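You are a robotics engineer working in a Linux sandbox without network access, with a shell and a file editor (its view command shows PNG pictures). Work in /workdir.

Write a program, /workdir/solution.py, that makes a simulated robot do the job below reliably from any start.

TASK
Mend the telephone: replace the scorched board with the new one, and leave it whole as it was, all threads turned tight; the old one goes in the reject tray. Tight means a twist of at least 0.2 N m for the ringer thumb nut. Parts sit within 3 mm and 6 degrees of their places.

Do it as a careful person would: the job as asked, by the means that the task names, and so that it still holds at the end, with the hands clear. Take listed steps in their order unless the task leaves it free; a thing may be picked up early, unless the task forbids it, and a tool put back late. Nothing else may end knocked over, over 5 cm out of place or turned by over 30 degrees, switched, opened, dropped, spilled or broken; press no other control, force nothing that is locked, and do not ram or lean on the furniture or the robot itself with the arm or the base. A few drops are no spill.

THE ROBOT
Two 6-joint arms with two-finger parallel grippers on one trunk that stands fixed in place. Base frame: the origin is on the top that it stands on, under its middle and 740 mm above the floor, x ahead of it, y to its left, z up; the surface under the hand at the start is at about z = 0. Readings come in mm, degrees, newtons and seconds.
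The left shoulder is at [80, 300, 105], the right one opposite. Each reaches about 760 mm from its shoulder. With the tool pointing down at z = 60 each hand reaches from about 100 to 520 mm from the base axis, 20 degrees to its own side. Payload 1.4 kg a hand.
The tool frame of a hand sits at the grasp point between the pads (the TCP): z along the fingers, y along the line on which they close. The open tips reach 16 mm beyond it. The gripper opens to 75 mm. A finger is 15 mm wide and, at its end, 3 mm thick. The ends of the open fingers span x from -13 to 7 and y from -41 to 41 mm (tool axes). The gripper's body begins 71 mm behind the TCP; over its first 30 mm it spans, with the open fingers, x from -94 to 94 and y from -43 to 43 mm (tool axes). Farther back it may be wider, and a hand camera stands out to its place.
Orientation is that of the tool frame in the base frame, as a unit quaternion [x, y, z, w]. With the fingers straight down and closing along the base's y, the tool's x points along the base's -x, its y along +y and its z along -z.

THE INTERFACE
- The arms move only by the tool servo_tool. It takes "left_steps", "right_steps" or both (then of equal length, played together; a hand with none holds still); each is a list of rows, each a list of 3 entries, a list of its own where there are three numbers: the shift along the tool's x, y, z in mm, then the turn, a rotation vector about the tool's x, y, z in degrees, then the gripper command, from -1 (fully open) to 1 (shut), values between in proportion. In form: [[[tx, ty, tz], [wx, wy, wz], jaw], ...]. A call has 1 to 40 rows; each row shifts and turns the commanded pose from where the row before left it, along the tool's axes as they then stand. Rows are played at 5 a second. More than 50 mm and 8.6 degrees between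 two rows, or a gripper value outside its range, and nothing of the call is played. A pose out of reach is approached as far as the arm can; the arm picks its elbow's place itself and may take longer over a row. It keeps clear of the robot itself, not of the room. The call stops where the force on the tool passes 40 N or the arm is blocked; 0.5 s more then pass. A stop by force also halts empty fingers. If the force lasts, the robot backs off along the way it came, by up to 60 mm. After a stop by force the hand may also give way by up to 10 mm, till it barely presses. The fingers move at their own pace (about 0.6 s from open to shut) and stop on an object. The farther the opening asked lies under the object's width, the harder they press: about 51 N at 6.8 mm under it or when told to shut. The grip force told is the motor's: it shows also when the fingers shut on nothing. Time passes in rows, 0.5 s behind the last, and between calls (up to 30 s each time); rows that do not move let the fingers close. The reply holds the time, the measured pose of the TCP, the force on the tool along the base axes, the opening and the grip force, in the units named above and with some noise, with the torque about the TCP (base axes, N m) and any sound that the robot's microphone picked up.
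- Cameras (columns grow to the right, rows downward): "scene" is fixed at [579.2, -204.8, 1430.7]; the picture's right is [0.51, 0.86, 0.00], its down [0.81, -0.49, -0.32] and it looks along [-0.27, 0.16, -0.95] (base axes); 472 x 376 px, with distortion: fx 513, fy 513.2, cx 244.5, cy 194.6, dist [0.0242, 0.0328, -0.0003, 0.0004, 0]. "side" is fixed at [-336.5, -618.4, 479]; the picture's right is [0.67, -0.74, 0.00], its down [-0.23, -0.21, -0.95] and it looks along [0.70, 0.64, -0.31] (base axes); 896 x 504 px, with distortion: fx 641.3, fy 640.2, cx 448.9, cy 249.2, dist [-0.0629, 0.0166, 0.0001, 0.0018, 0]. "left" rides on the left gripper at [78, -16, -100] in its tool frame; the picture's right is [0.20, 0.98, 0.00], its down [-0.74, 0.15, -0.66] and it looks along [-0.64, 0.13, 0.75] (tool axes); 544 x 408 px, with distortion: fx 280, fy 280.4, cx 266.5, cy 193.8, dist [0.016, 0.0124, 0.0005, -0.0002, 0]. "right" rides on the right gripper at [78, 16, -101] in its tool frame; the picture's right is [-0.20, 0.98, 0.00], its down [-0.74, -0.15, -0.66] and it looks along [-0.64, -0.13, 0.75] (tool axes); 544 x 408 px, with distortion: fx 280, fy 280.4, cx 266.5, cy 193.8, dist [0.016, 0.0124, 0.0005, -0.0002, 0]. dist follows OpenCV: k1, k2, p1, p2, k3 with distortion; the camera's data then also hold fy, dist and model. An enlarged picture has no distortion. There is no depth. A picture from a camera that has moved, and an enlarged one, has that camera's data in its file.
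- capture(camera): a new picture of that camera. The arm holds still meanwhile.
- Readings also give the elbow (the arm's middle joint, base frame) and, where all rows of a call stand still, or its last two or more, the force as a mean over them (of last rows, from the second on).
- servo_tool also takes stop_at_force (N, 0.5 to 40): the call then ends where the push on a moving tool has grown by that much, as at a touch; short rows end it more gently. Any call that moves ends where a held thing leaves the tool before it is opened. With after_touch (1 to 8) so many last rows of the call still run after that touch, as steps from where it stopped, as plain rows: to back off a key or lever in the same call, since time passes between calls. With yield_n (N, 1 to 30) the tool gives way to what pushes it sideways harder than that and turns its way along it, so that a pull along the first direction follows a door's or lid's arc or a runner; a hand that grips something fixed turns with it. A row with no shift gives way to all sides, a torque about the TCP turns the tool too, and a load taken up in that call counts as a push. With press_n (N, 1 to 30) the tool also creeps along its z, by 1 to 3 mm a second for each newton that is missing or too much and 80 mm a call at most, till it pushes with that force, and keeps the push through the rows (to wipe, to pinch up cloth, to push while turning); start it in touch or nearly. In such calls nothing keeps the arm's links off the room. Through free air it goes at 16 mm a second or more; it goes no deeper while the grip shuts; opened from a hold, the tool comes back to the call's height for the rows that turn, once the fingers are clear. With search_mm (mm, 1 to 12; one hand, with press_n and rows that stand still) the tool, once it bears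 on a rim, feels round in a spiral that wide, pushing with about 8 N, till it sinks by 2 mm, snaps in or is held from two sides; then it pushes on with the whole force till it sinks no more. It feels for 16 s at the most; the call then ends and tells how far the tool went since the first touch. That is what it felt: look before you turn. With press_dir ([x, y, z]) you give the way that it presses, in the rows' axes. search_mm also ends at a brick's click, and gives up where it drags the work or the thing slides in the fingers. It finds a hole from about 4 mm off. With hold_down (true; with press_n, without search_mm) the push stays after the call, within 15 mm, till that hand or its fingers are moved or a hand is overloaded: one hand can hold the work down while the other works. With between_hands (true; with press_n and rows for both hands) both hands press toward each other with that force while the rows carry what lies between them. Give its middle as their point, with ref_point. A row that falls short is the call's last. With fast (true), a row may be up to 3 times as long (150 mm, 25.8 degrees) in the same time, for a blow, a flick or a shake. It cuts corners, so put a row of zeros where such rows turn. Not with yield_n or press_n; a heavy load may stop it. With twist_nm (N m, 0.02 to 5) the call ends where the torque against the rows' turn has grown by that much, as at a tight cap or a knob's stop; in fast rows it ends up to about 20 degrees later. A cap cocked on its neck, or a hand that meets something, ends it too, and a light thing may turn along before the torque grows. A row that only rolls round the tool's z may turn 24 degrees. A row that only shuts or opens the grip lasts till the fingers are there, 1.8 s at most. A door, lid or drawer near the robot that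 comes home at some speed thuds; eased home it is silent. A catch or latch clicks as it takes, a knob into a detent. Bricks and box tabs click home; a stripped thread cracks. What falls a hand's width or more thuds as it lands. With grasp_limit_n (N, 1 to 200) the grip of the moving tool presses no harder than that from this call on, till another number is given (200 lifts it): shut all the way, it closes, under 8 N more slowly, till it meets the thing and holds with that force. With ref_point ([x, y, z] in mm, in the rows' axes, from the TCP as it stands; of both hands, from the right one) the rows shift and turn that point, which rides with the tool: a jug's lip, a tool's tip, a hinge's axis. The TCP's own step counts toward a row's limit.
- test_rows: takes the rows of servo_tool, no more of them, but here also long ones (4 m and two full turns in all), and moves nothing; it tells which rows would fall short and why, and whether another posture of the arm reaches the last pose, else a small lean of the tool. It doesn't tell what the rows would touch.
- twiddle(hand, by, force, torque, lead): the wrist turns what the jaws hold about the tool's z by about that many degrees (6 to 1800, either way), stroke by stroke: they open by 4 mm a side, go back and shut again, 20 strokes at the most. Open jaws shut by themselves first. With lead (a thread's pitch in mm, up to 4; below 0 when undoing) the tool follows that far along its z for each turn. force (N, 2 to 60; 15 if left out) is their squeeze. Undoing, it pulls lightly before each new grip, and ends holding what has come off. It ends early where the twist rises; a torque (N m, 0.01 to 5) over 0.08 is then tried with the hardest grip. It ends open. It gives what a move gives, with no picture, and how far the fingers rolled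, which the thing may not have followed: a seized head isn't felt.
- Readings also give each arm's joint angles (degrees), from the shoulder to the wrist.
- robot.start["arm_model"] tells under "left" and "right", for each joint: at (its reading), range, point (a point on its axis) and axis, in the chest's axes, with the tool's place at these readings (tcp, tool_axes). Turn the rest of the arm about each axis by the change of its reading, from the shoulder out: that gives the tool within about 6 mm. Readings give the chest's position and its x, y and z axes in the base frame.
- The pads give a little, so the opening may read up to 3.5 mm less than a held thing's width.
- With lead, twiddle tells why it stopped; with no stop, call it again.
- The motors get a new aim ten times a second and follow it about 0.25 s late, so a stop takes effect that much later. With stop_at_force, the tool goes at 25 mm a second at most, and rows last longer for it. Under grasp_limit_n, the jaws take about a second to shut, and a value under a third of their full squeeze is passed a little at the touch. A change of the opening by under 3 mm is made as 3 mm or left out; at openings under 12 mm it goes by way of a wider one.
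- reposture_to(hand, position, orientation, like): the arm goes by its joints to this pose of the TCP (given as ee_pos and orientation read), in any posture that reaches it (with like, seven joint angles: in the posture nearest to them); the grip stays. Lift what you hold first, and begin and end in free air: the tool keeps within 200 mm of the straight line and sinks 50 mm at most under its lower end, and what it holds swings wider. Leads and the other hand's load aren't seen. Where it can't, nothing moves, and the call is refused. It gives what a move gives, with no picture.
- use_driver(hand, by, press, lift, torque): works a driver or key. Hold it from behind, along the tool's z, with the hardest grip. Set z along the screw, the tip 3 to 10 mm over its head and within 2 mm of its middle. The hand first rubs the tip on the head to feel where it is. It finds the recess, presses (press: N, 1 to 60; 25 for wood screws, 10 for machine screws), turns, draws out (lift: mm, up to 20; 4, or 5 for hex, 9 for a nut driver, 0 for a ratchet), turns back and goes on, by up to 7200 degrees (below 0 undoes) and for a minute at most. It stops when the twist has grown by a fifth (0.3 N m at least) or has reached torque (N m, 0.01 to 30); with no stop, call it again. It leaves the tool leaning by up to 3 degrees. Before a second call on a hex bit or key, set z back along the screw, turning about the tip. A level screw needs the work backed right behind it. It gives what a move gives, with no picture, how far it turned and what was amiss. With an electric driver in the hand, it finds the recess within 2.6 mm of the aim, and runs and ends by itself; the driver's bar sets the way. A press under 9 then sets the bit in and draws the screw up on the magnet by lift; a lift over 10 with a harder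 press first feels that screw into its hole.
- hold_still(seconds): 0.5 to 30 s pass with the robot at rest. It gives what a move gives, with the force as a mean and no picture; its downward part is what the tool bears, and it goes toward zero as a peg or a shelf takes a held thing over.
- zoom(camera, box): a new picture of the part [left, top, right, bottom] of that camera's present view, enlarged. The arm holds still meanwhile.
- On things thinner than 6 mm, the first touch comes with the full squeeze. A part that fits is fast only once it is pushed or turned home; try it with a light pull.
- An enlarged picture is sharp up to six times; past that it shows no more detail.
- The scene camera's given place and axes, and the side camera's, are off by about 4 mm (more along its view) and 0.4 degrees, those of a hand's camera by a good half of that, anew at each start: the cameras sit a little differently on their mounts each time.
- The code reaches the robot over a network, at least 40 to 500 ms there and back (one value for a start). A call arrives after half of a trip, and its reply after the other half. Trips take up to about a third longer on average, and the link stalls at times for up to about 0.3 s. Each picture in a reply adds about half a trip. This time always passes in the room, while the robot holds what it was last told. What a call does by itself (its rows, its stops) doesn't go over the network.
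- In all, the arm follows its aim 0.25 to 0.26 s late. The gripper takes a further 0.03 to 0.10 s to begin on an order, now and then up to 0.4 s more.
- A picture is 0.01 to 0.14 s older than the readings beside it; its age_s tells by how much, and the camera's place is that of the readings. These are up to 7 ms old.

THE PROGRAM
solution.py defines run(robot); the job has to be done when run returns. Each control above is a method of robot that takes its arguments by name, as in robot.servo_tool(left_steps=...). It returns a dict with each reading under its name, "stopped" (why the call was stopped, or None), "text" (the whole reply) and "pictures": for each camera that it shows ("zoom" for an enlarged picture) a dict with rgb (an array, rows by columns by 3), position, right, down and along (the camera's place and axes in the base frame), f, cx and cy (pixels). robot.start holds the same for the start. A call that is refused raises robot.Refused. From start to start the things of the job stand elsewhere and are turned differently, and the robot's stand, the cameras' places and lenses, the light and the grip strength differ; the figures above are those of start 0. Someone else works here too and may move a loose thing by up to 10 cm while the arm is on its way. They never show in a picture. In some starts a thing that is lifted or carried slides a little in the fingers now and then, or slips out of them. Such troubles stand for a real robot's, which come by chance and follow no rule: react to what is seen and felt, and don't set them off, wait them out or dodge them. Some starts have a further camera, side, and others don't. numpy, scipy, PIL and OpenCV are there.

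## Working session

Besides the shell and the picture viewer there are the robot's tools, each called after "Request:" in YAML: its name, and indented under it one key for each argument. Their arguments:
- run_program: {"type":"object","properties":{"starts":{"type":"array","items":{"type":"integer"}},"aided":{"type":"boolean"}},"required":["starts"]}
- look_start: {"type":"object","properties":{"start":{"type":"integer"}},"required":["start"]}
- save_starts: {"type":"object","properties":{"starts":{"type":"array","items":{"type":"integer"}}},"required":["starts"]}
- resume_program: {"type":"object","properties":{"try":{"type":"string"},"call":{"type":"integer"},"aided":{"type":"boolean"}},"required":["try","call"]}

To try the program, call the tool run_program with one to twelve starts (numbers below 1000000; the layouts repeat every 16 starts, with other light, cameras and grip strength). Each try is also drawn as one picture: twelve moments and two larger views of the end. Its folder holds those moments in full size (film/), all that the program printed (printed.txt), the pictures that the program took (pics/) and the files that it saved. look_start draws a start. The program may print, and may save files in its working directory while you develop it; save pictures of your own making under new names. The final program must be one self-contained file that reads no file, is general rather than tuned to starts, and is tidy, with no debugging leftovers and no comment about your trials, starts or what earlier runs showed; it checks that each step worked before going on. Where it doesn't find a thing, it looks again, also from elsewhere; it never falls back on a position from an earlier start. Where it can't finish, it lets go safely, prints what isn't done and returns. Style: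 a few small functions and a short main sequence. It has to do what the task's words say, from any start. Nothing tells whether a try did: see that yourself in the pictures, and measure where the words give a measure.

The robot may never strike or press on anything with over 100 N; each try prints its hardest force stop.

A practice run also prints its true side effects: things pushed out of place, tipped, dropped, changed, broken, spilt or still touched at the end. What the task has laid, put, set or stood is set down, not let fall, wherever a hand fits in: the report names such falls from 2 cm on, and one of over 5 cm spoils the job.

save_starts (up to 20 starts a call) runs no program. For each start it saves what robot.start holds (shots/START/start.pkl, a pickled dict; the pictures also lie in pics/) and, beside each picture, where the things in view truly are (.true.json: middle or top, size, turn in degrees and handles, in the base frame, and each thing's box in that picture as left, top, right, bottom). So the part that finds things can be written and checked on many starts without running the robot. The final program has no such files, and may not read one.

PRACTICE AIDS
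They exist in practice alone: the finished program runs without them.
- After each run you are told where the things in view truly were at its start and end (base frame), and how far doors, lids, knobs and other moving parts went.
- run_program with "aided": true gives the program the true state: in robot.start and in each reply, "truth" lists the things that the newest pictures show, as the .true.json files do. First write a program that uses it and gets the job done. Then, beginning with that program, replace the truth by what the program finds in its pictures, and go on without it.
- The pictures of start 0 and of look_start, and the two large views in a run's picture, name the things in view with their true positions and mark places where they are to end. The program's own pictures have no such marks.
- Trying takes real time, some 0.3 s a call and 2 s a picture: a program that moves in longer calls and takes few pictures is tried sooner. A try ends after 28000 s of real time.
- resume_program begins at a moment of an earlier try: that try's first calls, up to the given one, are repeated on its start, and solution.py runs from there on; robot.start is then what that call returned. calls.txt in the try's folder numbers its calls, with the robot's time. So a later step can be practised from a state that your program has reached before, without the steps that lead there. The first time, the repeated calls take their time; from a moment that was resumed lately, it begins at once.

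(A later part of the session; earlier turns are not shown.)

```bash
cd /workdir/dev; cat p1_vision.py p2_models.py
```

```text
"""Mend the telephone: take it apart, swap the scorched board for the new one, and put it together again.

Things are found by matching solid models to pictures: roughly in the scene camera, exactly in a hand's camera.
Every close look also corrects the model of that arm, whose readings are some millimetres and degrees off.
Poses are 4x4 matrices in the base frame; lengths are in mm and angles in degrees.
"""
from collections import namedtuple
from copy import copy
from itertools import product

import cv2
import numpy as np
from numpy.linalg import inv, norm
from scipy.spatial import ConvexHull
from scipy.spatial.transform import Rotation


class Trouble(Exception):
    """A step did not work."""


class Lost(Trouble):
    """A thing is not where it was thought to be."""

    def __init__(self, name):
        super().__init__(f"the {name} is not to be seen")
        self.name = name


# ---------------------------------------------------------------- poses

def spin(axis, angle):
    """The turn, or a stack of turns, about a coordinate axis."""
    c, s = np.cos(np.radians(angle)), np.sin(np.radians(angle))
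    i, j = (axis + 1) % 3, (axis + 2) % 3
    M = np.zeros(np.shape(angle) + (4, 4))
    M[..., axis, axis] = M[..., 3, 3] = 1
    M[..., i, i], M[..., j, j], M[..., j, i], M[..., i, j] = c, c, s, -s
    return M


def frame(point=(0, 0, 0), yaw=0.0):
    M = spin(2, yaw + np.zeros(np.shape(point)[:-1]))
    M[..., :3, 3] = point
    return M


def tool(point, heading, tilt):
    """A hand pointing down, its camera on the side away from the heading, its tips leaning toward the heading."""
    return frame(point, heading) @ spin(1, 180 - tilt)


def raised(M, height):
    return frame(np.multiply.outer(height, (0, 0, 1.0))) @ M


def motion(x):
    """The pose for a shift and a rotation vector."""
    M = frame(x[:3])
    M[:3, :3] = cv2.Rodrigues(np.radians(np.array(x[3:], float)))[0]
    return M


def change(A, B):
    """The shift and rotation vector from pose A to pose B, along A's axes."""
    M = inv(A) @ B
    return np.r_[M[:3, 3], Rotation.from_matrix(M[:3, :3]).as_rotvec(degrees=True)]


def has_moved(before, after, mm, degrees):
    way = change(before, after)
    return norm(way[:3]) > mm or norm(way[3:]) > degrees


def put(M, points):
    return np.asarray(points, float) @ np.swapaxes(M[..., :3, :3], -1, -2) + (M[..., None, :3, 3] if np.ndim(points) > 1 else M[..., :3, 3])


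def yaw_of(M):
    return np.degrees(np.arctan2(M[1, 0], M[0, 0]))


def lean_of(M):
    return np.degrees(np.arccos(np.clip(M[2, 2], -1, 1)))


def level(M, height):
    return frame((M[0, 3], M[1, 3], height), yaw_of(M))


def spread(mm, degrees, about=None):
    """Covariance of a pose that may be off by so much along the axes of the pose about, and round its origin."""
    lever = np.eye(6)
    if about is not None:
        lever[:3, :3] = lever[3:, 3:] = about[:3, :3]
        lever[:3, 3:] = np.radians(np.cross(about[:3, 3], about[:3, :3].T).T)
    return lever @ np.diag(np.r_[np.broadcast_to(mm, 3), np.broadcast_to(degrees, 3)] ** 2.0) @ lever.T


# ---------------------------------------------------------------- matching models to pictures

TABLE_COLOUR = (120, 155, 190)
OPPONENT = np.array([[0.2, 0.2, 0.2], [1, -1, 0], [0.5, 0.5, -1]], np.float32).T
NO_EDGES, OUTLINE, CREASES = range(3)


def tone(rgb):
    """Brightness, red against green and yellow against blue; other light only adds a constant to each."""
    return np.log(np.asarray(rgb, np.float32) + 20) @ OPPONENT


class View:
    """A picture without distortion, with the camera's pose and a mask of where it shows the room."""

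    def __init__(self, picture, pose=None):
        self.f, self.centre, self.rgb = picture["f"], np.array([picture["cx"], picture["cy"]]), picture["rgb"]
        self.clear = np.pad(np.ones(np.subtract(self.rgb.shape[:2], 6), np.uint8), 3)
        if "dist" in picture:
            lens = [np.array([[self.f, 0, picture["cx"]], [0, fy, picture["cy"]], [0, 0, 1]]) for fy in (picture["fy"], self.f)]
            maps = cv2.initUndistortRectifyMap(lens[0], np.array(picture["dist"], float), None, lens[1], self.clear.shape[::-1], cv2.CV_32FC1)
            self.rgb = cv2.remap(self.rgb, *maps, cv2.INTER_CUBIC, borderMode=cv2.BORDER_REPLICATE)
            self.clear &= cv2.remap(self.clear, *maps, cv2.INTER_NEAREST)
        self.pose, self.lit = pose, self.clear.copy()
        if pose is None:
            self.pose = frame(picture["position"])
            self.pose[:3, :3] = Rotation.from_matrix(np.c_[picture["right"], picture["down"], picture["along"]]).as_matrix()

    def pixels(self, points):
        P = put(inv(self.pose), points)
        return (self.f * P[..., :2] / np.maximum(P[..., 2:], 5) + self.centre).astype(np.float32)

    def region(self, points, margin):
        """The mask of the convex body with these corners."""
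        hull, mask = cv2.convexHull(self.pixels(points).round().astype(np.int32)), np.zeros_like(self.clear)
        depth = max(put(inv(self.pose), points.mean(0))[2], 50)
        return cv2.polylines(cv2.fillConvexPoly(mask, hull, 1), [hull], True, 1, max(1, int(2 * margin * self.f / depth)))

    def cover(self, points, margin):
        self.clear &= 1 - self.region(points, margin)

    def shows(self, uv):
        return sample(self.clear, uv, cv2.INTER_NEAREST) > 0


def sample(image, uv, how=cv2.INTER_LINEAR):
    grid = np.asarray(uv, np.float32).reshape(-1, uv.shape[-2], 2)
    return cv2.remap(image, grid, None, how).reshape(uv.shape[:-1] + image.shape[2:])


class Shape:
    """A rigid thing made of convex solids, each given as (corners, colour, which of its edges show)."""

    def __init__(self, solids):
        self.solids, self.tones = solids, tone([colour for _, colour, _ in solids])
        self.points = np.vstack([corners for corners, _, _ in solids])
        self.low, self.high = self.points.min(0), self.points.max(0)
        steps = [np.linspace(a, b, int((b - a) / 45) + 2) for a, b in zip(self.low, self.high)]
        self.hull = np.array(list(product(steps[0], steps[1], steps[2][[0, -1]])))
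        planes, edges = [], []
        for k, (corners, _, kind) in enumerate(solids):
            hull = ConvexHull(corners)
            normals, ends = hull.equations[:, :3], corners[hull.simplices]
            planes.append(hull.equations[np.unique(hull.equations.round(3), axis=0, return_index=True)[1]])
            for c, beside in enumerate(hull.neighbors.T):
                cos = (normals * normals[beside]).sum(1)
                rows = np.c_[ends[:, c - 1], ends[:, c - 2], normals, normals[beside], (cos < 0.6) & (kind == CREASES), np.full(len(cos), k)]
                edges.append(rows[(beside > np.arange(len(cos))) & (cos < 0.9999) & (kind != NO_EDGES)])
        self.planes, self.edges = np.vstack(planes).astype(np.float32), np.vstack(edges)
        self.first = np.cumsum([0] + [len(p) for p in planes[:-1]])

    def cast(self, eye, points):
        """At what share of the way from the eye to each point each solid is met; inf where it is missed."""
        rate = (points - eye).astype(np.float32) @ self.planes[:, :3].T
        rate[rate == 0] = 1e-9
        share = -(self.planes @ np.r_[eye, 1]).astype(np.float32) / rate
        near = np.maximum.reduceat(np.where(rate < 0, share, -np.inf), self.first, 1)
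        far = np.minimum.reduceat(np.where(rate > 0, share, np.inf), self.first, 1)
        return np.where((near < far) & (near > 0), near, np.inf)


def in_sight(view, points, others):
    """Which points no other thing hides; others holds (shape, pose)."""
    free = np.ones(len(points), bool)
    for shape, M in others:
        back = inv(M)
        free[free] = shape.cast(put(back, view.pose[:3, 3]), put(back, points[free])).min(1) > 0.997
    return free


def outline(view, shape, M, others):
    """Points along the edges of a thing that show in the view, and the edges' directions, in the thing's frame."""
    eye = put(inv(M), view.pose[:3, 3])
    E = shape.edges
    front = [((eye - E[:, :3]) * E[:, k:k + 3]).sum(1) > 0 for k in (6, 9)]
    E = E[(front[0] != front[1]) | (front[0] & (E[:, 12] > 0))]
    along, middle = E[:, 3:6] - E[:, :3], (E[:, :3] + E[:, 3:6]) / 2 - eye
    count = np.minimum(norm(np.cross(along, middle), axis=1) / norm(middle, axis=1) ** 2 * view.f / 4, 400)
    total = np.r_[0, np.cumsum(count)]
    at = np.arange(0.5, max(total[-1], 1))
    k = np.minimum(np.searchsorted(total, at), len(E)) - 1
    P = E[k, :3] + along[k] * ((at - total[k]) / count[k])[:, None]
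    keep = view.shows(view.pixels(put(M, P)))
    P, k = P[keep], k[keep]
    met = shape.cast(eye, P)
    met[np.arange(len(P)), E[k, 13].astype(int)] = np.inf
    keep = (met.min(1) > 1 - 0.4 / norm(P - eye, axis=1)) & in_sight(view, put(M, P), others)
    return P[keep], along[k[keep]] / norm(along[k[keep]], axis=1)[:, None]


def edge_peaks(view, soft, uv, normals, reach):
    """Strength and offset of the picture's edges along a search line through each point."""
    k = np.arange(-reach - 2, reach + 3)
    line = uv[:, None] + k[:, None] * normals[:, None]
    beside = 1.2 * normals[:, None, ::-1] * (1, -1)
    left, middle, right = (sample(soft, line + side * beside) for side in (-1, 0, 1))
    mean = (left + middle + right) / 3
    slope = norm(mean[:, 2:] - mean[:, :-2], axis=2)
    before, here, after = slope[:, :-2], slope[:, 1:-1], slope[:, 2:]
    peak = (here > before) & (here >= after) & view.shows(line[:, 2:-2])
    strength = np.maximum(here - norm(left - right, axis=2)[:, 2:-2] / 1.2, 0) / (mean[:, 2:-2].mean(2) + 40) * peak
    return strength / (strength + 0.15), k[2:-2] + peak * 0.5 * (before - after) / np.minimum(before + after - 2 * here, -1e-6)


def fit(view, shape, expected, cov, others=(), start=None, reaches=(12, 6, 3)):
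    """Move a thing's model onto the picture's edges. Gives the pose, its covariance and how well the edges agree."""
    soft = cv2.GaussianBlur(view.rgb.astype(np.float32), (0, 0), 0.7)
    M, prior = expected if start is None else start, inv(cov)
    for reach in reaches:
        P, along = outline(view, shape, M, others)
        if len(P) < 20:
            return expected, cov, 0.0
        uv, seen = view.pixels(put(M, P)), inv(view.pose) @ M
        normals = (view.pixels(put(M, P + 0.3 * along)) - uv)[:, ::-1] * (1, -1)
        normals /= norm(normals, axis=1)[:, None] + 1e-9
        strength, offset = edge_peaks(view, soft, uv, normals, reach)
        C = put(seen, P)
        pull = (np.c_[normals, -(normals * C[:, :2]).sum(1) / C[:, 2]] * view.f / C[:, 2:]) @ seen[:3, :3]
        J, x, off = np.c_[pull, np.radians(np.cross(P, pull))], np.zeros(6), change(expected, M)
        for sigma in np.geomspace(reach * 0.7, max(reach * 0.25, 0.8), 6):
            votes = strength * np.exp(-0.5 * ((offset - (J @ x)[:, None]) / sigma) ** 2)
            weight, wanted = votes.max(1), offset[np.arange(len(P)), votes.argmax(1)]
            H = (J.T * weight) @ J / 4 + prior
            x = np.linalg.solve(H, J.T @ (weight * wanted) / 4 - prior @ off)
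        M = M @ motion(x)
    return M, inv(H), float(weight.mean())


def speckles(view, shape, M, others, count):
    """Points in sight on a thing and on the table round it, with the tones that they should have."""
    eye, rim = put(inv(M), view.pose[:3, 3]), np.r_[np.full(2, 8 + 0.06 * norm(shape.high - shape.low)), 0]
    P = np.random.default_rng(0).uniform(shape.low - rim, shape.high + rim, (count, 3))
    met = shape.cast(eye, P)
    on = np.isfinite(met.min(1))
    P = put(M, eye + (P - eye) * np.where(on, met.min(1), -eye[2] / np.minimum(P[:, 2] - eye[2], -1))[:, None])
    keep = in_sight(view, P, others)
    return P[keep], np.where(on[:, None], shape.tones[met.argmin(1)], tone(TABLE_COLOUR))[keep]


def scan(view, shape, M, radius, turns, step, others=(), count=400):
    """The best match by colour among poses shifted over the table and turned. Gives its score (1 at best) and pose."""
    grid = np.arange(-(radius // step), radius // step + 1) * step
    shifts = np.stack(np.meshgrid(grid, grid, 0), -1).reshape(-1, 3)
    shifts = shifts[norm(shifts, axis=1) <= radius]
    lens = np.array([[view.f, 0, view.centre[0]], [0, view.f, view.centre[1]], [0, 0, 1]]) @ view.pose[:3, :3].T
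    tones = cv2.GaussianBlur(tone(view.rgb), (0, 0), max(0.8, 0.4 * step * view.f / norm(M[:3, 3] - view.pose[:3, 3])))
    layers = np.dstack([tones, (tones ** 2).sum(2), np.ones_like(view.clear)]) * view.clear[..., None]
    best = (0.0, M)
    for turned in M @ spin(2, np.array(turns, float)):
        P, wanted = speckles(view, shape, turned, others, count)
        if len(P) < 30:
            continue
        u, v, depth = np.float32(lens @ shifts.T)[:, :, None] + np.float32(lens @ (P - view.pose[:3, 3]).T)[:, None]
        depth = np.maximum(depth, 5)
        seen = cv2.remap(layers, u / depth, v / depth, cv2.INTER_NEAREST)
        sums = np.c_[wanted, (wanted ** 2).sum(1), np.ones(len(P), np.float32)].T @ seen
        n, mean_seen, mean_wanted = sums[:, 4, 4] + 1e-3, sums[:, 4, :3], sums[:, :3, 4]
        common = np.trace(sums[:, :3, :3], axis1=1, axis2=2) - (mean_seen * mean_wanted).sum(1) / n
        each = sums[:, 4, 3] + sums[:, 3, 4] - (mean_seen ** 2 + mean_wanted ** 2).sum(1) / n
        score = 2 * common / (each + 0.01) * np.minimum(n / len(P) / 0.4, 1)
        if score.max() > best[0]:
            best = (float(score.max()), frame(shifts[score.argmax()]) @ turned)
    return best


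# ---------------------------------------------------------------- the things
# Each has its origin in the middle of its underside. The telephone's x runs along the handset, its y to the rear.

CREAM, DARK, STEEL, WHITE = (190, 175, 135), (50, 50, 54), (160, 160, 165), (205, 203, 198)


def rect(width, depth, z, x=0, y=0, corner=0):
    sx, sy = np.array([1, -1, -1, 1]), np.array([1, 1, -1, -1])
    return np.vstack([np.c_[x + sx * (width / 2 - corner * (1 - np.cos(a))), y + sy * (depth / 2 - corner * (1 - np.sin(a))), np.full(4, z)]
                      for a in np.linspace(0, np.pi / 2, 4 if corner else 1)])


def box(width, depth, low, high, x=0, y=0, corner=0):
    return np.vstack([rect(width, depth, z, x, y, corner) for z in (low, high)])


def lathe(profile, x=0, y=0, sides=20):
    a = np.arange(sides) * 2 * np.pi / sides
    return np.vstack([np.c_[x + r * np.cos(a), y + r * np.sin(a), np.full(sides, z)] for r, z in profile])


def base_solids():
    posts = [(lathe([(3.2, 14.5), (3.2, 28), (1.7, 32)], x, y, 12), STEEL, OUTLINE) for x in (-52, 52) for y in (-50, 62)]
    return [(box(156, 216, 0, 11.2, corner=9.5), (45, 48, 56), CREASES), (box(147.8, 207.6, 11.2, 14.5, corner=6.5), STEEL, OUTLINE)] + posts


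def board_solids(transformer):
    solids = [(box(124, 160, 0, 2), (45, 110, 55)), (box(27.7, 21.5, 2, 23.7, 0, 7.8), transformer),
              (lathe([(5, 2), (5, 11.9)], 48, 12.7, 12), DARK), (box(17.7, 7, 2, 4.6, 47, -13.8), DARK)]
    solids += [(lathe([(5, 2), (5, 11.5)], -48, y, 12), (30, 55, 120)) for y in (-1.3, 16.7)]
    solids += [(lathe([(7, 2), (7, 2.1)], x, y, 16), WHITE) for x in (-52, 52) for y in (-55, 57)]
    return [(corners, colour, OUTLINE) for corners, colour in solids]


def ringer_solids():
    bells = [(lathe([(20, 5), (20.5, 13.3), (17.4, 19.9), (4, 23)], x), (165, 130, 45), OUTLINE) for x in (-22.4, 22.4)]
    coil = lathe([(4.9, -10.6), (4.9, 10.6)], 8, -17, 12)[:, ::-1]
    return [(box(122, 44, 0, 3), STEEL, OUTLINE), (coil, (160, 75, 35), OUTLINE)] + bells


def nut_solids():
    return [(lathe([(12, 25), (12, 35)]), DARK, OUTLINE), (lathe([(6.7, 0), (6.7, 25)]), DARK, OUTLINE),
            (lathe([(3.1, 34.9), (3.1, 35.1)], sides=12), (10, 10, 10), OUTLINE)]


def keypad_solids():
    face = frame((0, 0, 31.1)) @ spin(0, 12)
    keys = [(put(face, box(11.7, 11.7, 0, 4.3, 17 * i, 17.3 * j - 0.3)), WHITE, OUTLINE) for i in (-1, 0, 1) for j in (-1.5, -0.5, 0.5, 1.5)]
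    return [(np.vstack([rect(55.2, 72.4, 0), put(face, rect(55.2, 74, 0))]), DARK, OUTLINE), (box(122, 21, 0, 2.6), STEEL, OUTLINE)] + keys


def housing_solids():
    def roof(corners):
        return corners + np.outer(np.minimum(54.8, 51 + 0.214 * corners[:, 1]), (0, 0, 1))

    eaves = np.vstack([rect(156, 216, -4.3, corner=9), rect(156, 0, -4.3, y=18), rect(147, 207, 0, corner=6), rect(147, 0, 0, y=18)])
    solids = [(np.vstack([rect(156, 216, 0, corner=9), roof(eaves)]), CREAM, OUTLINE), (roof(box(59.2, 77.2, 0, 0.2, y=-50.2)), DARK, OUTLINE),
              (roof(box(50, 10.7, 0, 0.2, y=2)), WHITE, OUTLINE), (box(72, 21.3, 54.8, 81.2, y=52), CREAM, CREASES)]
    for x in (-36.1, 36.1):
        solids.append((np.vstack([rect(13.3, 66.4, 54.8, x, 52), rect(13.3, 54.7, 84, x, 52)]), CREAM, CREASES))
        solids += [(np.vstack([rect(13.3, 7.7, 84, x, 52 + s * 23.5), rect(13.3, 3.7, 99, x, 52 + s * 25)]), CREAM, CREASES) for s in (-1, 1)]
    return solids


def handset_solids():
    ring = lathe([(1, 0)], sides=16)
    ring = np.sign(ring) * abs(ring) ** 0.6
    handle = np.vstack([np.c_[np.full(16, x), 17.2 * ring[:, 0], (top + 26 + (top - 26) * ring[:, 1]) / 2]
                        for x, top in ((-74, 44.4), (-45, 47.5), (45, 47.5), (74, 44.4))])
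    return [(handle, CREAM, OUTLINE)] + [(lathe([(28, 0), (28, 11), (25.8, 26.5), (16, 38.9)], x, sides=24), CREAM, OUTLINE) for x in (-79, 79)]


def finger_solids(opening):
    """The fingers' tips and shanks in the tool frame."""
    sections = [(15, -6.2, 3.9, 2.6), (-8.3, -24.6, 2.8, 9.1), (-64, -66, 8, 31)]
    rings = [np.array([(x, opening / 2 + y, z) for x, y in ((front, 0), (back, 0), (back, thick), (front, min(thick, 8)))])
             for z, front, back, thick in sections]
    return [(np.vstack(rings[k:k + 2]) * (1, side, 1), DARK, OUTLINE) for k in (0, 1) for side in (-1, 1)]


SHEET = frame((0, -96, 0)) @ spin(0, -28)
NUTS = ("left nut", "right nut")
SHAPES = {name: Shape(solids) for name, solids in {
    "base": base_solids(), "scorched board": board_solids((40, 36, 34)) + [(lathe([(34, 2), (34, 2.1)], 0, 5, 12), (55, 48, 42), NO_EDGES)],
    "new board": board_solids((190, 145, 30)), "ringer": ringer_solids(), "left nut": nut_solids(), "right nut": nut_solids(),
    "keypad": keypad_solids(), "housing": housing_solids(), "handset": handset_solids(),
    "pad": [(box(140, 180, 0, 8, corner=4), (185, 115, 130), OUTLINE)], "tray": [(box(180, 220, 0, 32, corner=12), (170, 45, 40), OUTLINE)],
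    "leaflet": [(put(SHEET, box(420, 3, 0, 300)), (200, 198, 188), OUTLINE)]}.items()}
SEATS = {"scorched board": (0, 5, 18), "new board": (0, 5, 18), "ringer": (0, 62, 20), "left nut": (-52, 62, 23), "right nut": (52, 62, 23),
         "keypad": (0, -50, 20), "housing": (0, 0, 12), "handset": (0, 52, 71)}


def joined(parts):
    """One shape from several things, given as {name: pose in the new shape's frame}."""
    return Shape([(put(M, corners), colour, kind) for name, M in parts.items() for corners, colour, kind in SHAPES[name].solids])
```

```bash
cd /workdir/dev; cat p3_arm.py p4_bench.py
```

```text
# ---------------------------------------------------------------- the arms
# Joints: azimuth, shoulder, elbow, wrist pitch, wrist swing, roll.

JOINT_LIMITS = np.array([[-140, -70, 10, -88, -75, -118], [140, 100, 170, 88, 75, 118]])
FRICTION = np.array([0.1, 0.25, 0.1, 0.13, 0.14, 0.1])
STIFFNESS = np.array([80, 80, 80, 10, 10, 10])
# How far the readings may be off: at the joints, at the tool, at the foot; last, the place of the thing looked at.
DOUBT = np.r_[np.full(6, 2.0), 2, 2, 2, 0.7, 0.7, 0.7, 10, 10, 4, 1, 1, 1.5, 0, 0, 0]
WIDEST, ARM_BALLS = 75, 12


def links(q):
    """Poses of upper arm, forearm, wrist and tool, seen from the arm's foot; q may be a stack."""
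    q = np.moveaxis(q, -1, 0)
    upper = spin(2, q[0]) @ frame((20, 0, 105)) @ spin(1, q[1])
    fore = upper @ frame((0, 0, 264)) @ spin(1, q[2] - 90)
    wrist = fore @ frame((245, 0, 60)) @ spin(1, q[3] + 90)
    return upper, fore, wrist, wrist @ frame((0, 0, 74)) @ spin(0, -q[4]) @ spin(2, q[5]) @ frame((44, 0, 166.25))


def joints(M):
    """The inverse of links for a tool pose or a stack of them; NaN where it is out of reach."""
    x, z = M[..., :3, 0], M[..., :3, 2]
    wrist = M[..., :3, 3] - 166.25 * z - 44 * x
    azimuth = np.arctan2(wrist[..., 1], wrist[..., 0])
    out, across = (np.stack([np.cos(a), np.sin(a), 0 * a], -1) for a in (azimuth, azimuth + np.pi / 2))
    pitch = np.arctan2((z * out).sum(-1), z[..., 2]) % (2 * np.pi)
    unrolled = np.cross(across, np.sin(pitch)[..., None] * out + np.multiply.outer(np.cos(pitch), (0, 0, 1)))
    roll = np.arctan2((np.cross(unrolled, x) * z).sum(-1), (unrolled * x).sum(-1))
    r, h = (wrist * out).sum(-1) - 74 * np.sin(pitch) - 20, wrist[..., 2] - 74 * np.cos(pitch) - 105
    span, upper, fore = np.hypot(r, h), 264, np.hypot(245, 60)
    with np.errstate(invalid="ignore"):
        shoulder = np.arctan2(r, h) - np.arccos((upper ** 2 + span ** 2 - fore ** 2) / (2 * upper * span))
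        elbow = np.pi - np.arccos((upper ** 2 + fore ** 2 - span ** 2) / (2 * upper * fore)) + np.arctan2(60, 245)
    return np.degrees(np.stack([azimuth, shoulder, elbow, pitch - shoulder - elbow, np.arcsin((z * across).sum(-1)), roll], -1))


def leeway(q):
    """Degrees left to the nearest joint limit; below zero where there is no such posture."""
    return np.nan_to_num(np.minimum(q - JOINT_LIMITS[0], JOINT_LIMITS[1] - q).min(-1), nan=-99)


def give(q):
    """How far the joints' aims must lie beyond their posture to press the tool down with one newton."""
    lever = (links(q + np.degrees(1e-4) * np.eye(6))[-1][:, 2, 3] - links(q)[-1][2, 3]) * 10
    return -np.degrees(lever / STIFFNESS)


def finely(path, step):
    """A path through postures, filled in so that no joint moves by more than step at once."""
    legs = [np.linspace(a, b, int(abs(b - a).max() / step) + 2)[1:] for a, b in zip(path, path[1:])]
    return np.vstack([path[0]] + legs)


def paced(path, pace):
    """Postures along a path, one for each row, starting and ending gently; pace is the longest shift in a row."""
    path = finely(path, 2)
    M = links(path)[-1]
    turn = np.degrees(np.arccos(np.clip(((M[1:, :3, :3] * M[:-1, :3, :3]).sum((1, 2)) - 1) / 2, -1, 1)))
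    rows = np.r_[0, np.cumsum(np.hypot(norm(np.diff(M[:, :3, 3], axis=0), axis=1) / pace, turn / min(pace / 2, 7.5)))]
    t = np.arange(1, np.ceil(rows[-1]) + 5)
    done = np.cumsum(np.minimum(np.minimum(t / 2, t[::-1] / 5), 1))
    return np.transpose([np.interp(done / done[-1] * rows[-1], rows, joint) for joint in path.T])


class Arm:
    """One arm with its hand and camera. Postures are as the motors read them; poses are as the camera finds them."""

    def __init__(self, robot, side):
        self.robot, self.side, self.sign = robot, side, 1 if side == "left" else -1
        self.foot = frame((60, 300 * self.sign, 0))
        self.errors, self.doubt, self.mark, self.trained = np.zeros(21), np.diag(DOUBT ** 2), None, False
        self.lead, self.droop, self.push = np.zeros(6), np.zeros(6), 0
        self.jaws, self.held, self.grip, self.in_hand = WIDEST, None, None, None
        self.aim = self.note(robot.start)
        self.goal = self.home = self.q
        self.mount = frame((77, -16.3 * self.sign, -100.5))
        self.mount[:3, :3] = self.aim[:3, :3].T @ View(robot.start["pictures"][side]).pose[:3, :3]

    def note(self, reply):
        read = frame(reply[self.side + "_ee_pos"])
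        read[:3, :3] = Rotation.from_quat(reply[self.side + "_orientation"]).as_matrix()
        self.q = joints(inv(self.foot) @ read)
        self.opening, self.force, self.torque = (np.array(reply[f"{self.side}_{key}"]) for key in ("opening", "force", "ft_torque"))
        return read

    def pose(self, q=None, errors=None):
        q, e = self.q if q is None else q, self.errors if errors is None else errors
        return self.foot @ motion(e[12:18]) @ links(q + e[:6])[-1] @ motion(e[6:12])

    def posture(self, M):
        return joints(inv(self.foot @ motion(self.errors[12:18])) @ M @ inv(motion(self.errors[6:12]))) - self.errors[:6]

    def balls(self, q):
        """Balls (x, y, z, radius) that cover the moving links, the hand last, for a posture or a stack of them."""
        def chain(first, last, count):
            return np.linspace(first, last, count)

        half = self.jaws / 2
        hand = [chain((-44, 0, -160, 42), (-44, 0, -125, 42), 2), chain((10, 0, -125, 14), (78, -16 * self.sign, -105, 24), 4)]
        for s in (-1, 1):
            hand += [chain((-70, s * 20, -92, 28), (-15, s * 20, -92, 28), 3), [(-72, s * (half + 10), -66, 24)],
                     chain((-1, s * (half + 2), 11, 6), (-27, s * (half + 8), -58, 28), 6)]
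        parts = [chain((0, 0, 130, 48), (0, 0, 264, 56), 3), np.vstack([chain((0, 0, 55, 60), (245, 0, 60, 44), 6)]),
                 np.vstack([chain((0, 0, 0, 46), (0, 0, 74, 46), 2), [(-62, 0, 70, 44)]]), np.vstack(hand)]
        poses = [self.foot @ motion(self.errors[12:18]) @ M for M in links(q + self.errors[:6])]
        return np.concatenate([np.concatenate([put(M, B[:, :3]), B[:, 3:] + np.zeros(M.shape[:-2] + (1, 1))], -1) for M, B in zip(poses, parts)], -2)

    def play(self, postures, free, **limits):
        """Send one row for each posture, aiming past it by the joints' friction and droop. Gives why the arm stopped, if it did."""
        for first in range(0, len(postures), 40):
            rows = []
            for q in postures[first:first + 40]:
                self.lead = np.where(abs(q - self.goal) > 0.01, np.sign(q - self.goal) * FRICTION, self.lead)
                aim = self.foot @ links(q + self.lead + self.droop + self.push * give(q))[-1]
                row = change(self.aim, aim)
                row /= max(1, norm(row[:3]) / 49, norm(row[3:]) / 8.5)
                rows.append([row[:3].tolist(), row[3:].tolist(), float(1 - 2 * self.jaws / WIDEST)])
                self.aim, self.goal = self.aim @ motion(row), q
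            reply = self.robot.servo_tool(**{self.side + "_steps": rows}, **limits)
            read = self.note(reply)
            if reply["stopped"]:
                self.aim, self.goal, self.lead, self.droop, self.push = read, self.q, np.zeros(6), np.zeros(6), 0
                return reply["stopped"]
        if free:
            self.droop, self.goal = self.droop + self.goal - self.q, self.q

    def follow(self, path, pace=35, free=True):
        """Move through postures. In a free move the hand touches nothing, so what it falls short by is droop."""
        path = np.vstack([self.goal, path])
        if leeway(path[1:]).min() < 0:
            raise Trouble("the way is out of reach")
        stopped = self.play(paced(path, pace), free)
        if stopped:
            raise Trouble(f"the {self.side} arm was stopped: {stopped}")

    def glide(self, M, pace=15, free=True):
        """Move the tool along a straight line."""
        start = self.pose(self.goal)
        way = change(start, M)
        self.follow(self.posture(np.array([start @ motion(way * t) for t in np.linspace(0, 1, 9)[1:]])), pace, free)

    def settle(self, M, mm):
        """Glide to a pose and take out what the joints fall short by."""
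        if has_moved(self.pose(self.goal), M, 3, 2):
            self.glide(M)
        wanted = self.posture(M)
        for _ in range(6):
            if not has_moved(self.pose(), M, mm, 0.3 + mm / 2):
                return
            self.play([np.where(abs(wanted - self.q) > 0.05, wanted, self.goal)], True)

    def relax(self):
        """Stop pushing and bearing, without moving."""
        self.goal, self.lead, self.droop = self.q, np.zeros(6), np.zeros(6)
        self.press(0)

    def press(self, force):
        self.push = force
        self.play([self.goal] * 3, False)

    def open_to(self, width):
        self.jaws = width
        self.play([self.goal], False)

    def view(self):
        """A new picture of the hand's camera, with the hand itself masked out."""
        M = self.pose()
        view = View(self.robot.capture(camera=self.side)["pictures"][self.side], M @ self.mount)
        view.cover(put(M, box(70, 160, -90, -56, -55)), 2)
        return view

    def load(self):
        """The pose of the thing in the hand."""
        return self.pose() @ self.in_hand

    def fingers(self):
        return Shape(finger_solids(self.opening)), self.pose()

    def find_fingers(self):
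        """Correct the camera's place on the hand by where it sees the fingertips."""
        view, M, solids = self.view(), self.pose(), finger_solids(self.opening)
        found, _, quality = fit(view, Shape(solids[:2]), M, spread(2.5, 0.25, self.mount), [(Shape(solids[2:]), M)], reaches=(18, 12, 8, 4, 3))
        if quality > 0.25:
            self.mount = inv(found) @ view.pose

    def watch(self, name, M, doubt=(10, 10, 4)):
        """Take a thing at rest as the mark by which to learn; doubt is how far it may be shifted and turned from this pose."""
        self.mark, self.errors[18:] = (name, M), 0
        self.doubt[18:], self.doubt[:, 18:] = 0, 0
        self.doubt[18:, 18:] = np.diag(np.square(doubt))

    def expect(self):
        """Where the mark should appear, the covariance of that, and how it depends on the errors."""
        def thing(e):
            return self.mark[1] @ frame((e[18], e[19], 0), e[20])

        def seen(e):
            return inv(self.pose(errors=e)) @ thing(e)

        self.doubt += np.diag((DOUBT / 100) ** 2)
        here = seen(self.errors)
        J = np.transpose([change(here, seen(self.errors + step)) for step in np.eye(21) * 0.01]) / 0.01
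        return thing(self.errors), J @ self.doubt @ J.T + spread(0.4, 0.15, inv(here)) + spread(0.2, 0.15), J

    def learn(self, expected, cov, J, found, found_cov):
        """Correct the errors by a look at a thing. Gives the thing's pose as the corrected arm has it."""
        seen, gain = inv(self.pose()) @ found, self.doubt @ J.T @ inv(cov)
        self.errors = self.errors + gain @ change(expected, found)
        self.doubt = self.doubt - gain @ (cov - found_cov) @ gain.T
        return self.pose() @ seen


# ---------------------------------------------------------------- what is where

CELL = 10
GRID = np.stack(np.meshgrid(np.arange(-300, 900, CELL), np.arange(-1100, 1200, CELL), 0, indexing="ij"), -1)[:, :, 0].astype(float)
ALL_ROUND = np.arange(0, 360, 12)
HOME, FOLDED = np.array([0, -32, 105, 80, 0, 0]), np.array([0, -10, 100, 80, 0, 0])
WHOLE_PHONE = {"base": np.eye(4), **{name: frame(seat) for name, seat in SEATS.items() if name != "new board"}}
LOW_THINGS = 45


class Bench:
    """The robot and what it knows: the poses of the things not in a hand, which sit in the telephone, where the table is bare."""

    def __init__(self, robot):
        self.robot, self.arms = robot, [Arm(robot, side) for side in ("left", "right")]
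        self.poses, self.seated = {}, set(WHOLE_PHONE)
        self.headroom, self.walls, self.places = None, None, {}
        self.chance = np.random.default_rng(0)

    def root(self, name):
        return "base" if name in self.seated else name

    def pile(self, name):
        """The things that lie in one pile with this one, as poses in the lowest one's frame."""
        return {n: inv(self.poses[self.root(name)]) @ M for n, M in self.poses.items() if self.root(n) == self.root(name)}

    def shift(self, root, M):
        self.poses.update({name: M @ offset for name, offset in self.pile(root).items()})

    def holder(self, name):
        return next((arm for arm in self.arms if arm.held == name), None)

    def seat(self, name):
        return self.poses["base"] @ frame(SEATS[name])

    def shapes(self, but=()):
        return [(SHAPES[name], M) for name, M in self.poses.items() if name not in but]

    def overview(self):
        """A new picture of the scene camera, with the robot and what it holds masked out."""
        view = View(self.robot.capture(camera="scene")["pictures"]["scene"])
        view.cover(lathe([(55, 0), (55, 60)]), 5)
        for arm in self.arms:
            view.cover(put(arm.foot, lathe([(50, 0), (55, 200)])), 5)
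            view.cover(put(arm.foot, box(80, 200, 0, 3)), 5)
            for *centre, radius in arm.balls(arm.q):
                view.cover(centre + lathe([(1, 0)], sides=4), radius + 14)
            if arm.held:
                view.cover(put(arm.load(), SHAPES[arm.held].points), 15)
        return view

    def obstacles(self, arm, but):
        """Boxes (pose, low corner, high corner) that this arm has to keep clear of, the other arm being at home."""
        other = self.arms[arm is self.arms[0]]
        along = other.foot @ spin(2, other.home[0])
        balls = other.balls(other.home)
        P, r = put(inv(along), balls[:, :3]), balls[:, 3:]
        return [(M, SHAPES[name].low, SHAPES[name].high) for name, M in self.poses.items() if name not in (*but, "leaflet")] + [
            (self.poses["leaflet"] @ SHEET, (-220, -10, 0), (220, 120, 310)), (np.eye(4), (-250, -50, 0), (50, 50, 800)),
            (frame((self.walls[0], 0, 0)), (0, -2000, 0), (500, 2000, 2000)), (frame((0, self.walls[1], 0)), (-2000, 0, 0), (2000, 500, 2000)),
            (along, (P - r).min(0), (P + r).max(0)), (other.foot, (-55, -55, 0), (55, 55, 300))]

    def room(self, arm, q, load=None, but=(), floor=LOW_THINGS):
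        """The least gap between the arm, with its load (name, pose in hand), and all else, for each of a stack of postures."""
        balls = arm.balls(q)
        if load:
            shape = SHAPES[load[0]]
            points = put(arm.pose(q) @ load[1], shape.hull)
            balls = np.concatenate([balls, np.pad(points, ((0, 0), (0, 0), (0, 1)))], 1)
        own = gap(balls[:, ARM_BALLS:], arm.foot, (-48, -48, 0), (48, 48, 220))
        return np.min([gap(balls, *thing) for thing in self.obstacles(arm, but)] + [own, (balls[..., 2] - balls[..., 3]).min(1) - floor], axis=0)


def gap(balls, M, low, high):
    P = put(inv(M), balls[..., :3])
    beyond = np.maximum(low - P, P - high)
    return (norm(np.maximum(beyond, 0), axis=-1) + np.minimum(beyond.max(-1), 0) - balls[..., 3]).min(-1)


def cells(name, M, margin):
    """The cells of the grid under and round a thing."""
    P = put(inv(M), GRID)[..., :2]
    return ((P > SHAPES[name].low[:2] - margin) & (P < SHAPES[name].high[:2] + margin)).all(2)


def bare_cells(view):
    """The cells of the grid that a scene picture shows to be bare table."""
    uv = view.pixels(GRID)
    shown, tones = view.shows(uv), sample(cv2.GaussianBlur(tone(view.rgb), (0, 0), 0.6), uv)
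    near = tones[shown & (abs(GRID[..., :2] - (200, 0)) < (200, 500)).all(2)]
    usual = np.median(near[near[:, 2] < np.median(near[:, 2])], axis=0)
    bare = shown & (norm((tones - usual) * (0.25, 1, 1), axis=2) < 0.12)
    return cv2.morphologyEx(bare.astype(np.uint8), cv2.MORPH_OPEN, np.ones((3, 3))) > 0


def search(view, shape, centres, radius, others, turns=ALL_ROUND):
    """Look for a thing round each of these poses, from coarse to fine. Gives the best score and pose."""
    step = min(20, 0.3 * (shape.high - shape.low)[:2].min())
    found = sorted((scan(view, shape, M, radius, turns, step, others, 300) for M in centres), key=lambda match: -match[0])
    found = [scan(view, shape, M, 2 * step, turns - turns[len(turns) // 2], step / 2, others, 500) for _, M in found[:3]]
    return scan(view, shape, max(found, key=lambda match: match[0])[1], step, np.arange(-9, 10, 3), step / 5, others, 800)


def look_round_arms(bench):
    """One scene picture, pieced together from several with the arms in different postures."""
    view = bench.overview()
    for arm in bench.arms:
        arm.home = HOME + (arm.q[0], 0, 0, 0, 0, 0)
        arm.follow([arm.q - (0, 12, 0, 0, 0, 0), arm.home])
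    for swing in (35, 0):
        for arm in bench.arms:
            folded = FOLDED + (arm.home[0], 0, 0, 0, 0, 0)
            arm.follow([folded, folded - (swing * arm.sign, 0, 0, 0, 0, 0) if swing else arm.home])
        later = bench.overview()
        view.rgb, view.clear = np.where(later.clear[..., None], later.rgb, view.rgb), view.clear | later.clear
    return view


def open_table(bench, whole, unexplained, bare):
    """The bare cells, with the hidden ones among them that aren't near anything unknown."""
    def near(mask, distance):
        return cv2.distanceTransform((~mask).astype(np.uint8), cv2.DIST_L2, 5) * CELL < distance

    uv = whole.pixels(GRID)
    on_table = ((GRID >= GRID[bare].min(0)) & (GRID <= GRID[bare].max(0))).all(2) & (sample(whole.lit, uv, cv2.INTER_NEAREST) > 0)
    strange = cv2.morphologyEx((unexplained.shows(uv) & ~bare).astype(np.uint8), cv2.MORPH_OPEN, np.ones((3, 3))) > 0
    fixed = [norm(GRID, axis=2) < 60, put(inv(bench.poses["leaflet"]), GRID)[..., 1] > -96] 
    fixed[1] &= abs(put(inv(bench.poses["leaflet"]), GRID)[..., 0]) < 215
    fixed += [(abs(GRID - arm.foot[:3, 3])[..., :2] < (45, 105)).all(2) for arm in bench.arms]
    return (bare | (on_table & near(bare, 150) & ~near(strange, 60))) & ~np.any(fixed, axis=0)


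def survey(bench):
    """Find the things, the bare table and the walls at its far edges."""
    reach = np.vstack([arm.balls(arm.q) for arm in bench.arms])
    whole = look_round_arms(bench)
    bare, view = bare_cells(whole), copy(whole)
    low, high = GRID[bare].min(0), GRID[bare].max(0)
    bench.walls = np.maximum(high[:2], (reach[:, :2] + reach[:, 3:]).max(0))
    view.clear = view.clear & view.region(rect(*(high - low)[:2], 0, *(high + low)[:2] / 2), 0)
    tiles = [frame((x, y, 0)) for x in (130, 400) for y in np.arange(-540, 1000, 270)]
    for pile in ({"tray": np.eye(4)}, {"pad": np.eye(4), "new board": frame((0, 0, 8))}, WHOLE_PHONE, {"leaflet": np.eye(4)}):
        shape = joined(pile)
        if "leaflet" in pile:
            behind = [frame((bench.walls[0] - 150, bench.poses["base"][1, 3] + y, 0), -90) for y in range(-300, 301, 150)]
            score, M = search(view, shape, behind, 120, bench.shapes(), np.arange(-20, 21, 5))
        else:
            score, M = search(view, shape, tiles, 200, bench.shapes())
        M = level(fit(whole, shape, M, spread((15, 15, 0.1), (0.01, 0.01, 6)), bench.shapes(), reaches=(10, 6, 3))[0], 0)
        bench.poses.update({name: M @ offset for name, offset in pile.items()})
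        if "new board" in pile:
            M = fit(whole, SHAPES["new board"], bench.poses["new board"], spread((5, 5, 0.1), (0.01, 0.01, 4)), reaches=(4, 3))[0]
            bench.poses["new board"] = level(M, 8)
        view.cover(put(M, shape.points), 15)
    bench.headroom = np.where(open_table(bench, whole, view, bare), 999, 0)
```

```bash
cd /workdir/dev; cat p5_plan.py
```

```text
# ---------------------------------------------------------------- choosing grips, places and ways

PAD = np.array([-3, 0, 10])
BOARD_GRIPS = [((0, 7.8, 13), heading, 27.7 if heading % 180 else 21.5, 44) for heading in (0, 90, 180, 270)]
NUT_HEAD, NUT_WIDTH, NUT_WIDE = (0, 0, 30), 23.5, 44
NUT_GRIPS = [(NUT_HEAD, heading, NUT_WIDTH, NUT_WIDE) for heading in range(0, 360, 60)]
# Where the pads touch, the hand's heading, the thing's width there, and how wide the jaws open for it.
GRIPS = {"handset": [((0, 0, 34), heading, 34.4, 52) for heading in (0, 180)],
         "housing": [((0, 52, 72), heading, 21.3, 32) for heading in (0, 180)],
         "keypad": [((0, 0, 17), heading, 55.2, 72) for heading in (90, 270)],
         "ringer": [((x, 0, 11), heading, 41, 54) for x in (-22.4, 22.4) for heading in (0, 180)],
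         "scorched board": BOARD_GRIPS, "new board": BOARD_GRIPS, "left nut": NUT_GRIPS, "right nut": NUT_GRIPS}
TAKEN_OFF = ("handset", "housing", "keypad", *NUTS, "ringer", "scorched board")
BULKY_FIRST = ("scorched board", "new board", "housing", "handset", "keypad", "ringer", *NUTS)
LEAST_LIFT, NEAR, STEEP, STEEPEST = {"handset": 47, "housing": 58, "keypad": 42}, 18, 30, 48
Grip, Move = namedtuple("Grip", "arm hand width wide tilt"), namedtuple("Move", "cost grip goal")
Sweep = namedtuple("Sweep", "cost low high arm tilt")


def hand_at(point, heading, tilt):
    return tool(point, heading, tilt) @ frame(-PAD)


def grips(bench, name, steepest):
    """All ways to hold a thing, with the hand's pose in the thing's frame."""
    tilts = range(0, 1 + (steepest if "board" in name else STEEP), 6)
    for arm, tilt, (point, heading, width, wide) in product(bench.arms, tilts, GRIPS[name]):
        between_cradles = frame((7 - 0.33 * tilt if name == "housing" else 0, 0, 0))
        yield Grip(arm, hand_at(point, heading, tilt) @ between_cradles, width, wide, tilt)


def hover(arm, name, M, hand):
    """The hand's pose over its grip on a thing, or a stack of them: well up or, where reach is short, just clear and leaning outward."""
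    best, point = raised(M, np.maximum(73 - M[..., 2, 3], 58)) @ hand, (M @ hand)[..., :3, 3]
    outward = frame(point, np.degrees(np.arctan2(point[..., 1] - arm.foot[1, 3], point[..., 0] - arm.foot[0, 3])))
    for lean in (0, 2, 4, 6, 8):
        short = leeway(arm.posture(best)) < 6
        if short.any():
            leaning = outward @ spin(1, -lean) @ inv(outward) @ M
            lift = M[..., 2, 3] + LEAST_LIFT.get(name, 32) - put(leaning, SHAPES[name].hull)[..., 2].min(-1)
            best = np.where(short[..., None, None], raised(leaning, lift) @ hand, best)
    return best


def effort(bench, name, grip, poses, among=()):
    """How awkward it is to have a thing at each of these poses and to lift it from there; inf where it can't be done."""
    arm, cost, but = grip.arm, np.full(len(poses), np.inf), (name, "pad", *among)
    low, near, clear = (arm.posture(raised(poses, lift) @ grip.hand) for lift in (0, NEAR, LEAST_LIFT.get(name, 32)))
    high = arm.posture(hover(arm, name, poses, grip.hand))
    can = leeway(np.array([low, near, high])).min(0) > 3
    if can.any():
        room = np.minimum(bench.room(arm, low[can], None, but, -99), bench.room(arm, high[can], (name, inv(grip.hand)), but, -99))
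        spare, reach = leeway(np.array([low[can], clear[can]])).min(0), norm(poses[can, :2, 3] - arm.foot[:2, 3], axis=1)
        cost[can] = np.clip(14 - spare, 0, 20) / 4 + np.maximum(30 - room, 0) / 10 + reach / 400 + (grip.tilt / 25) ** 2
        cost[can] += np.where(room > 6, 0, np.inf)
    return cost


def choose_sweep(bench, name, arm, tilt):
    """The best run of headings, in the telephone's frame, for turning a nut with this arm and tilt."""
    headings, sweeps = np.arange(0, 720, 10), [Sweep(np.inf, 0, 0, arm, tilt)]
    hands = bench.seat(name) @ spin(2, headings) @ hand_at(NUT_HEAD, 0, tilt)
    q = arm.posture(hands)
    spare = np.minimum(leeway(q), leeway(arm.posture(raised(hands, NEAR))))
    can = spare > 5
    if can.any():
        can[can] = bench.room(arm, q[can], None, (*bench.seated, name, "pad"), -99) > 8
    for run in (slice(first, first + count) for first, count in product(range(36), (19, 16, 13, 10, 7))):
        if can[run].all():
            sway, roll = abs(np.diff(q[run, :3], axis=0)).mean(), abs(q[run, 5].mean())
            sweeps.append(Sweep(80 / len(q[run]) + 2 * sway + max(14 - spare[run].min(), 0) / 4 + roll / 100, *headings[run][[0, -1]], arm, tilt))
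    return min(sweeps)


def usable(bench, name, steepest):
    """The grips in which a thing can be had now, each with its effort; that of a nut includes the turning."""
    holder = bench.holder(name)
    if holder:
        return [(0, holder.grip._replace(hand=inv(holder.in_hand)))]
    ways = [(effort(bench, name, grip, bench.poses[name][None], bench.pile(name))[0], grip) for grip in grips(bench, name, steepest)]
    if name in NUTS:
        turning = {way: choose_sweep(bench, name, *way).cost for way in {(grip.arm, grip.tilt) for _, grip in ways}}
        ways = [(cost + turning[grip.arm, grip.tilt], grip) for cost, grip in ways]
    return [way for way in ways if way[0] < np.inf]


def alike(name, M):
    """The poses in which a thing looks the same as at this one."""
    return M @ spin(2, np.arange(0, 360, 30 if name in NUTS else 360))


def goals_of(bench, name):
    """The poses in which a thing may end, and the things among which it then lies."""
    if name == "scorched board":
        return np.array([bench.poses["tray"] @ frame((0, 0, 4), yaw) for yaw in (0, 180, -12, 12, 168, 192)]), ["tray"]
    return alike(name, bench.seat(name)), bench.seated


def choose_grip(bench, name, goals, among=(), steepest=STEEP):
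    """The easiest way to bring a thing to one of the goals in one grip."""
    best = Move(np.inf, None, None)
    for now, grip in usable(bench, name, steepest):
        if now < best.cost:
            cost = now + effort(bench, name, grip, goals, among)
            if cost.min() < best.cost:
                best = Move(cost.min(), grip, goals[cost.argmin()])
    return best


def free_room(bench, name, poses):
    """How far a thing on the table at each of these poses is from the nearest cell that isn't free."""
    free = bench.headroom > SHAPES[name].high[2]
    for other, M in bench.poses.items():
        if other != name and other != "leaflet":
            free &= ~cells(other, M, 0)
    room = cv2.distanceTransform(free.astype(np.uint8), cv2.DIST_L2, 5) * CELL - CELL / 2
    return sample(room, (put(poses, SHAPES[name].hull) - GRID[0, 0])[..., 1::-1] / CELL).min(1)


def choose_spot(bench, name, whim):
    """The easiest way to put a thing down on the table so that it can be brought to its goal from there."""
    near = GRID[(bench.headroom > 0) & (norm(GRID - bench.poses["base"][:3, 3], axis=2) < 700)]
    poses = frame(bench.chance.choice(near, 30000) + bench.chance.uniform(-5, 5, (30000, 3)) * (1, 1, 0), bench.chance.uniform(0, 360, 30000))
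    room = free_room(bench, name, poses)
    cost = np.maximum(25 + 0.4 * SHAPES[name].high[2] - room, 0) / 12 + norm(poses[:, :3, 3] - bench.poses["base"][:3, 3], axis=1) / 300
    poses, cost = poses[room > 12][:600], cost[room > 12][:600]
    bringers = usable(bench, name, STEEPEST)
    takers = [(effort(bench, name, grip, *goals_of(bench, name)).min(), grip) for grip in grips(bench, name, STEEP)]
    there, back = (np.array([first + effort(bench, name, grip, poses) for first, grip in ways if first < np.inf]) for ways in (bringers, takers))
    cost = cost + there.min(0, initial=np.inf) + back.min(0, initial=np.inf) + whim * bench.chance.random(len(poses))
    if not np.isfinite(cost).any():
        return Move(np.inf, None, None)
    return Move(cost.min(), bringers[there[:, cost.argmin()].argmin()][1], poses[cost.argmin()])


def headroom_left(bench, name, move):
    """How tall a thing may be in each cell if this move is to stay possible."""
    headroom, arm = np.where(cells(name, move.goal, 0), 0, bench.headroom), move.grip.arm
    for M in (bench.poses.get(name, move.goal), move.goal):
        for *centre, radius in arm.balls(arm.posture(M @ move.grip.hand))[ARM_BALLS:]:
            under = norm(GRID[..., :2] - centre[:2], axis=2) < radius
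            headroom[under] = np.minimum(headroom[under], centre[2] - radius - 10)
    return headroom


def needs_regrip(bench, name):
    return choose_grip(bench, name, *goals_of(bench, name)).cost > (12 if "board" in name else 99)


def draft(bench, names, whim):
    """A place on the table for each of these things that needs one, or None. A board needs one if no single grip will do."""
    then, places = copy(bench), {}
    for name in sorted(names, key=BULKY_FIRST.index):
        gone = set(names[:names.index(name)])
        then.poses = {**{n: M for n, M in bench.poses.items() if n not in gone}, **{n: M for n, M in places.items() if n in gone}}
        then.seated = bench.seated - gone
        if "board" not in name or needs_regrip(then, name):
            move = choose_spot(then, name, whim)
            if not move.grip:
                return None
            if name != "new board":
                then.headroom = headroom_left(then, name, move)
            places[name], then.poses[name], then.seated = move.goal, move.goal, then.seated - {name}
        if "board" in name and not bench.holder(name):
            then.headroom = headroom_left(then, name, choose_grip(then, name, *goals_of(then, name)))
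    return places


def plan_places(bench, first):
    """Share out the table among this thing and those that have yet to be taken off the telephone."""
    names = [first] + [name for name in TAKEN_OFF if name != first and {name, "scorched board"} <= bench.seated]
    for whim in (0, 2, 4, 6, 8, 10):
        places = draft(bench, names, whim)
        if places is not None:
            bench.places = places
            return
    raise Trouble("there is no room on the table")


def way_aside(bench, name):
    """The move that takes a thing to its place on the table, with the places shared out anew if that one won't do."""
    for anew in (False, True):
        if anew:
            plan_places(bench, name)
        if name in bench.places and free_room(bench, name, bench.places[name][None])[0] > 4:
            move = choose_grip(bench, name, alike(name, bench.places[name]), steepest=STEEPEST)
            if move.grip:
                return move
    raise Trouble(f"there is no place for the {name}")


def find_way(bench, arm, goal):
    """Postures that lead to the goal clear of everything: straight there, or by others tried from both ends."""
    start, load = arm.goal, arm.held and (arm.held, arm.in_hand)
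    ends = np.array([start, goal])
    at_ends = bench.room(arm, ends, load)

    def clear(a, b):
        q = finely([a, b], 3)
        needed = np.minimum(18, (at_ends - 3 + 0.6 * abs(q[:, None, :4] - ends[:, :4]).max(2)).min(1))
        return (bench.room(arm, q, load) > needed).all()

    def extended(ways, via):
        nearest = sorted(ways[1:], key=lambda way: norm(way[-1] - via))[:2]
        return next((way + [via] for way in ways[:1] + nearest if clear(way[-1], via)), None)

    if clear(start, goal):
        return [goal]
    vias = start + bench.chance.uniform(-0.1, 1.1, (1500, 6)) * (goal - start)
    vias[:, 1:4] += bench.chance.uniform(0, 1, (1500, 1)) * (HOME - vias)[:, 1:4]
    vias += bench.chance.normal(0, 12, vias.shape)
    vias = vias[leeway(vias) > 3]
    vias = vias[bench.room(arm, vias, load) > 20]
    trees = [[start]], [[goal]]
    for via in vias[np.argsort(norm(vias[:, None] - ends, axis=2).sum(1))]:
        out, back = (extended(ways, via) for ways in trees)
        if out and back:
            return out[1:] + back[-2::-1]
        for ways, way in zip(trees, (out, back)):
            ways += [way] if way else []
    raise Trouble(f"there is no clear way for the {arm.side} arm")


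def go_home(bench, arm):
    if abs(arm.q - arm.home).max() > 3:
        arm.follow(find_way(bench, arm, arm.home))


def travel(bench, arm, goal):
    """Bring an arm to a posture, the other one having made room."""
    go_home(bench, bench.arms[arm is bench.arms[0]])
    if leeway(goal) < 0:
        raise Trouble("the place is out of reach")
    arm.follow(find_way(bench, arm, goal), 25 if arm.held else 35)


def viewpoints(bench, arm, point, near, far):
    """Postures, well clear of everything, in which the hand's camera has this point in view beyond the fingers."""
    q = bench.chance.uniform((-40, -35, 40, 30, -25, -100), (40, 50, 140, 84, 25, 100), (40000, 6))
    q[:, 0] += np.degrees(np.arctan2(*(point - arm.foot[:3, 3])[1::-1]))
    hands = arm.pose(q)
    x, y, depth = put(inv(hands @ arm.mount), point).T
    q = q[(abs(x) < 0.45 * depth) & (abs(y + 0.32 * depth) < 0.2 * depth) & (depth > near) & (depth < far) & (hands[:, 2, 2] < -0.75) & (leeway(q) > 3)]
    q = q[:400]
    return q[bench.room(arm, q) > 40] if len(q) else q
```

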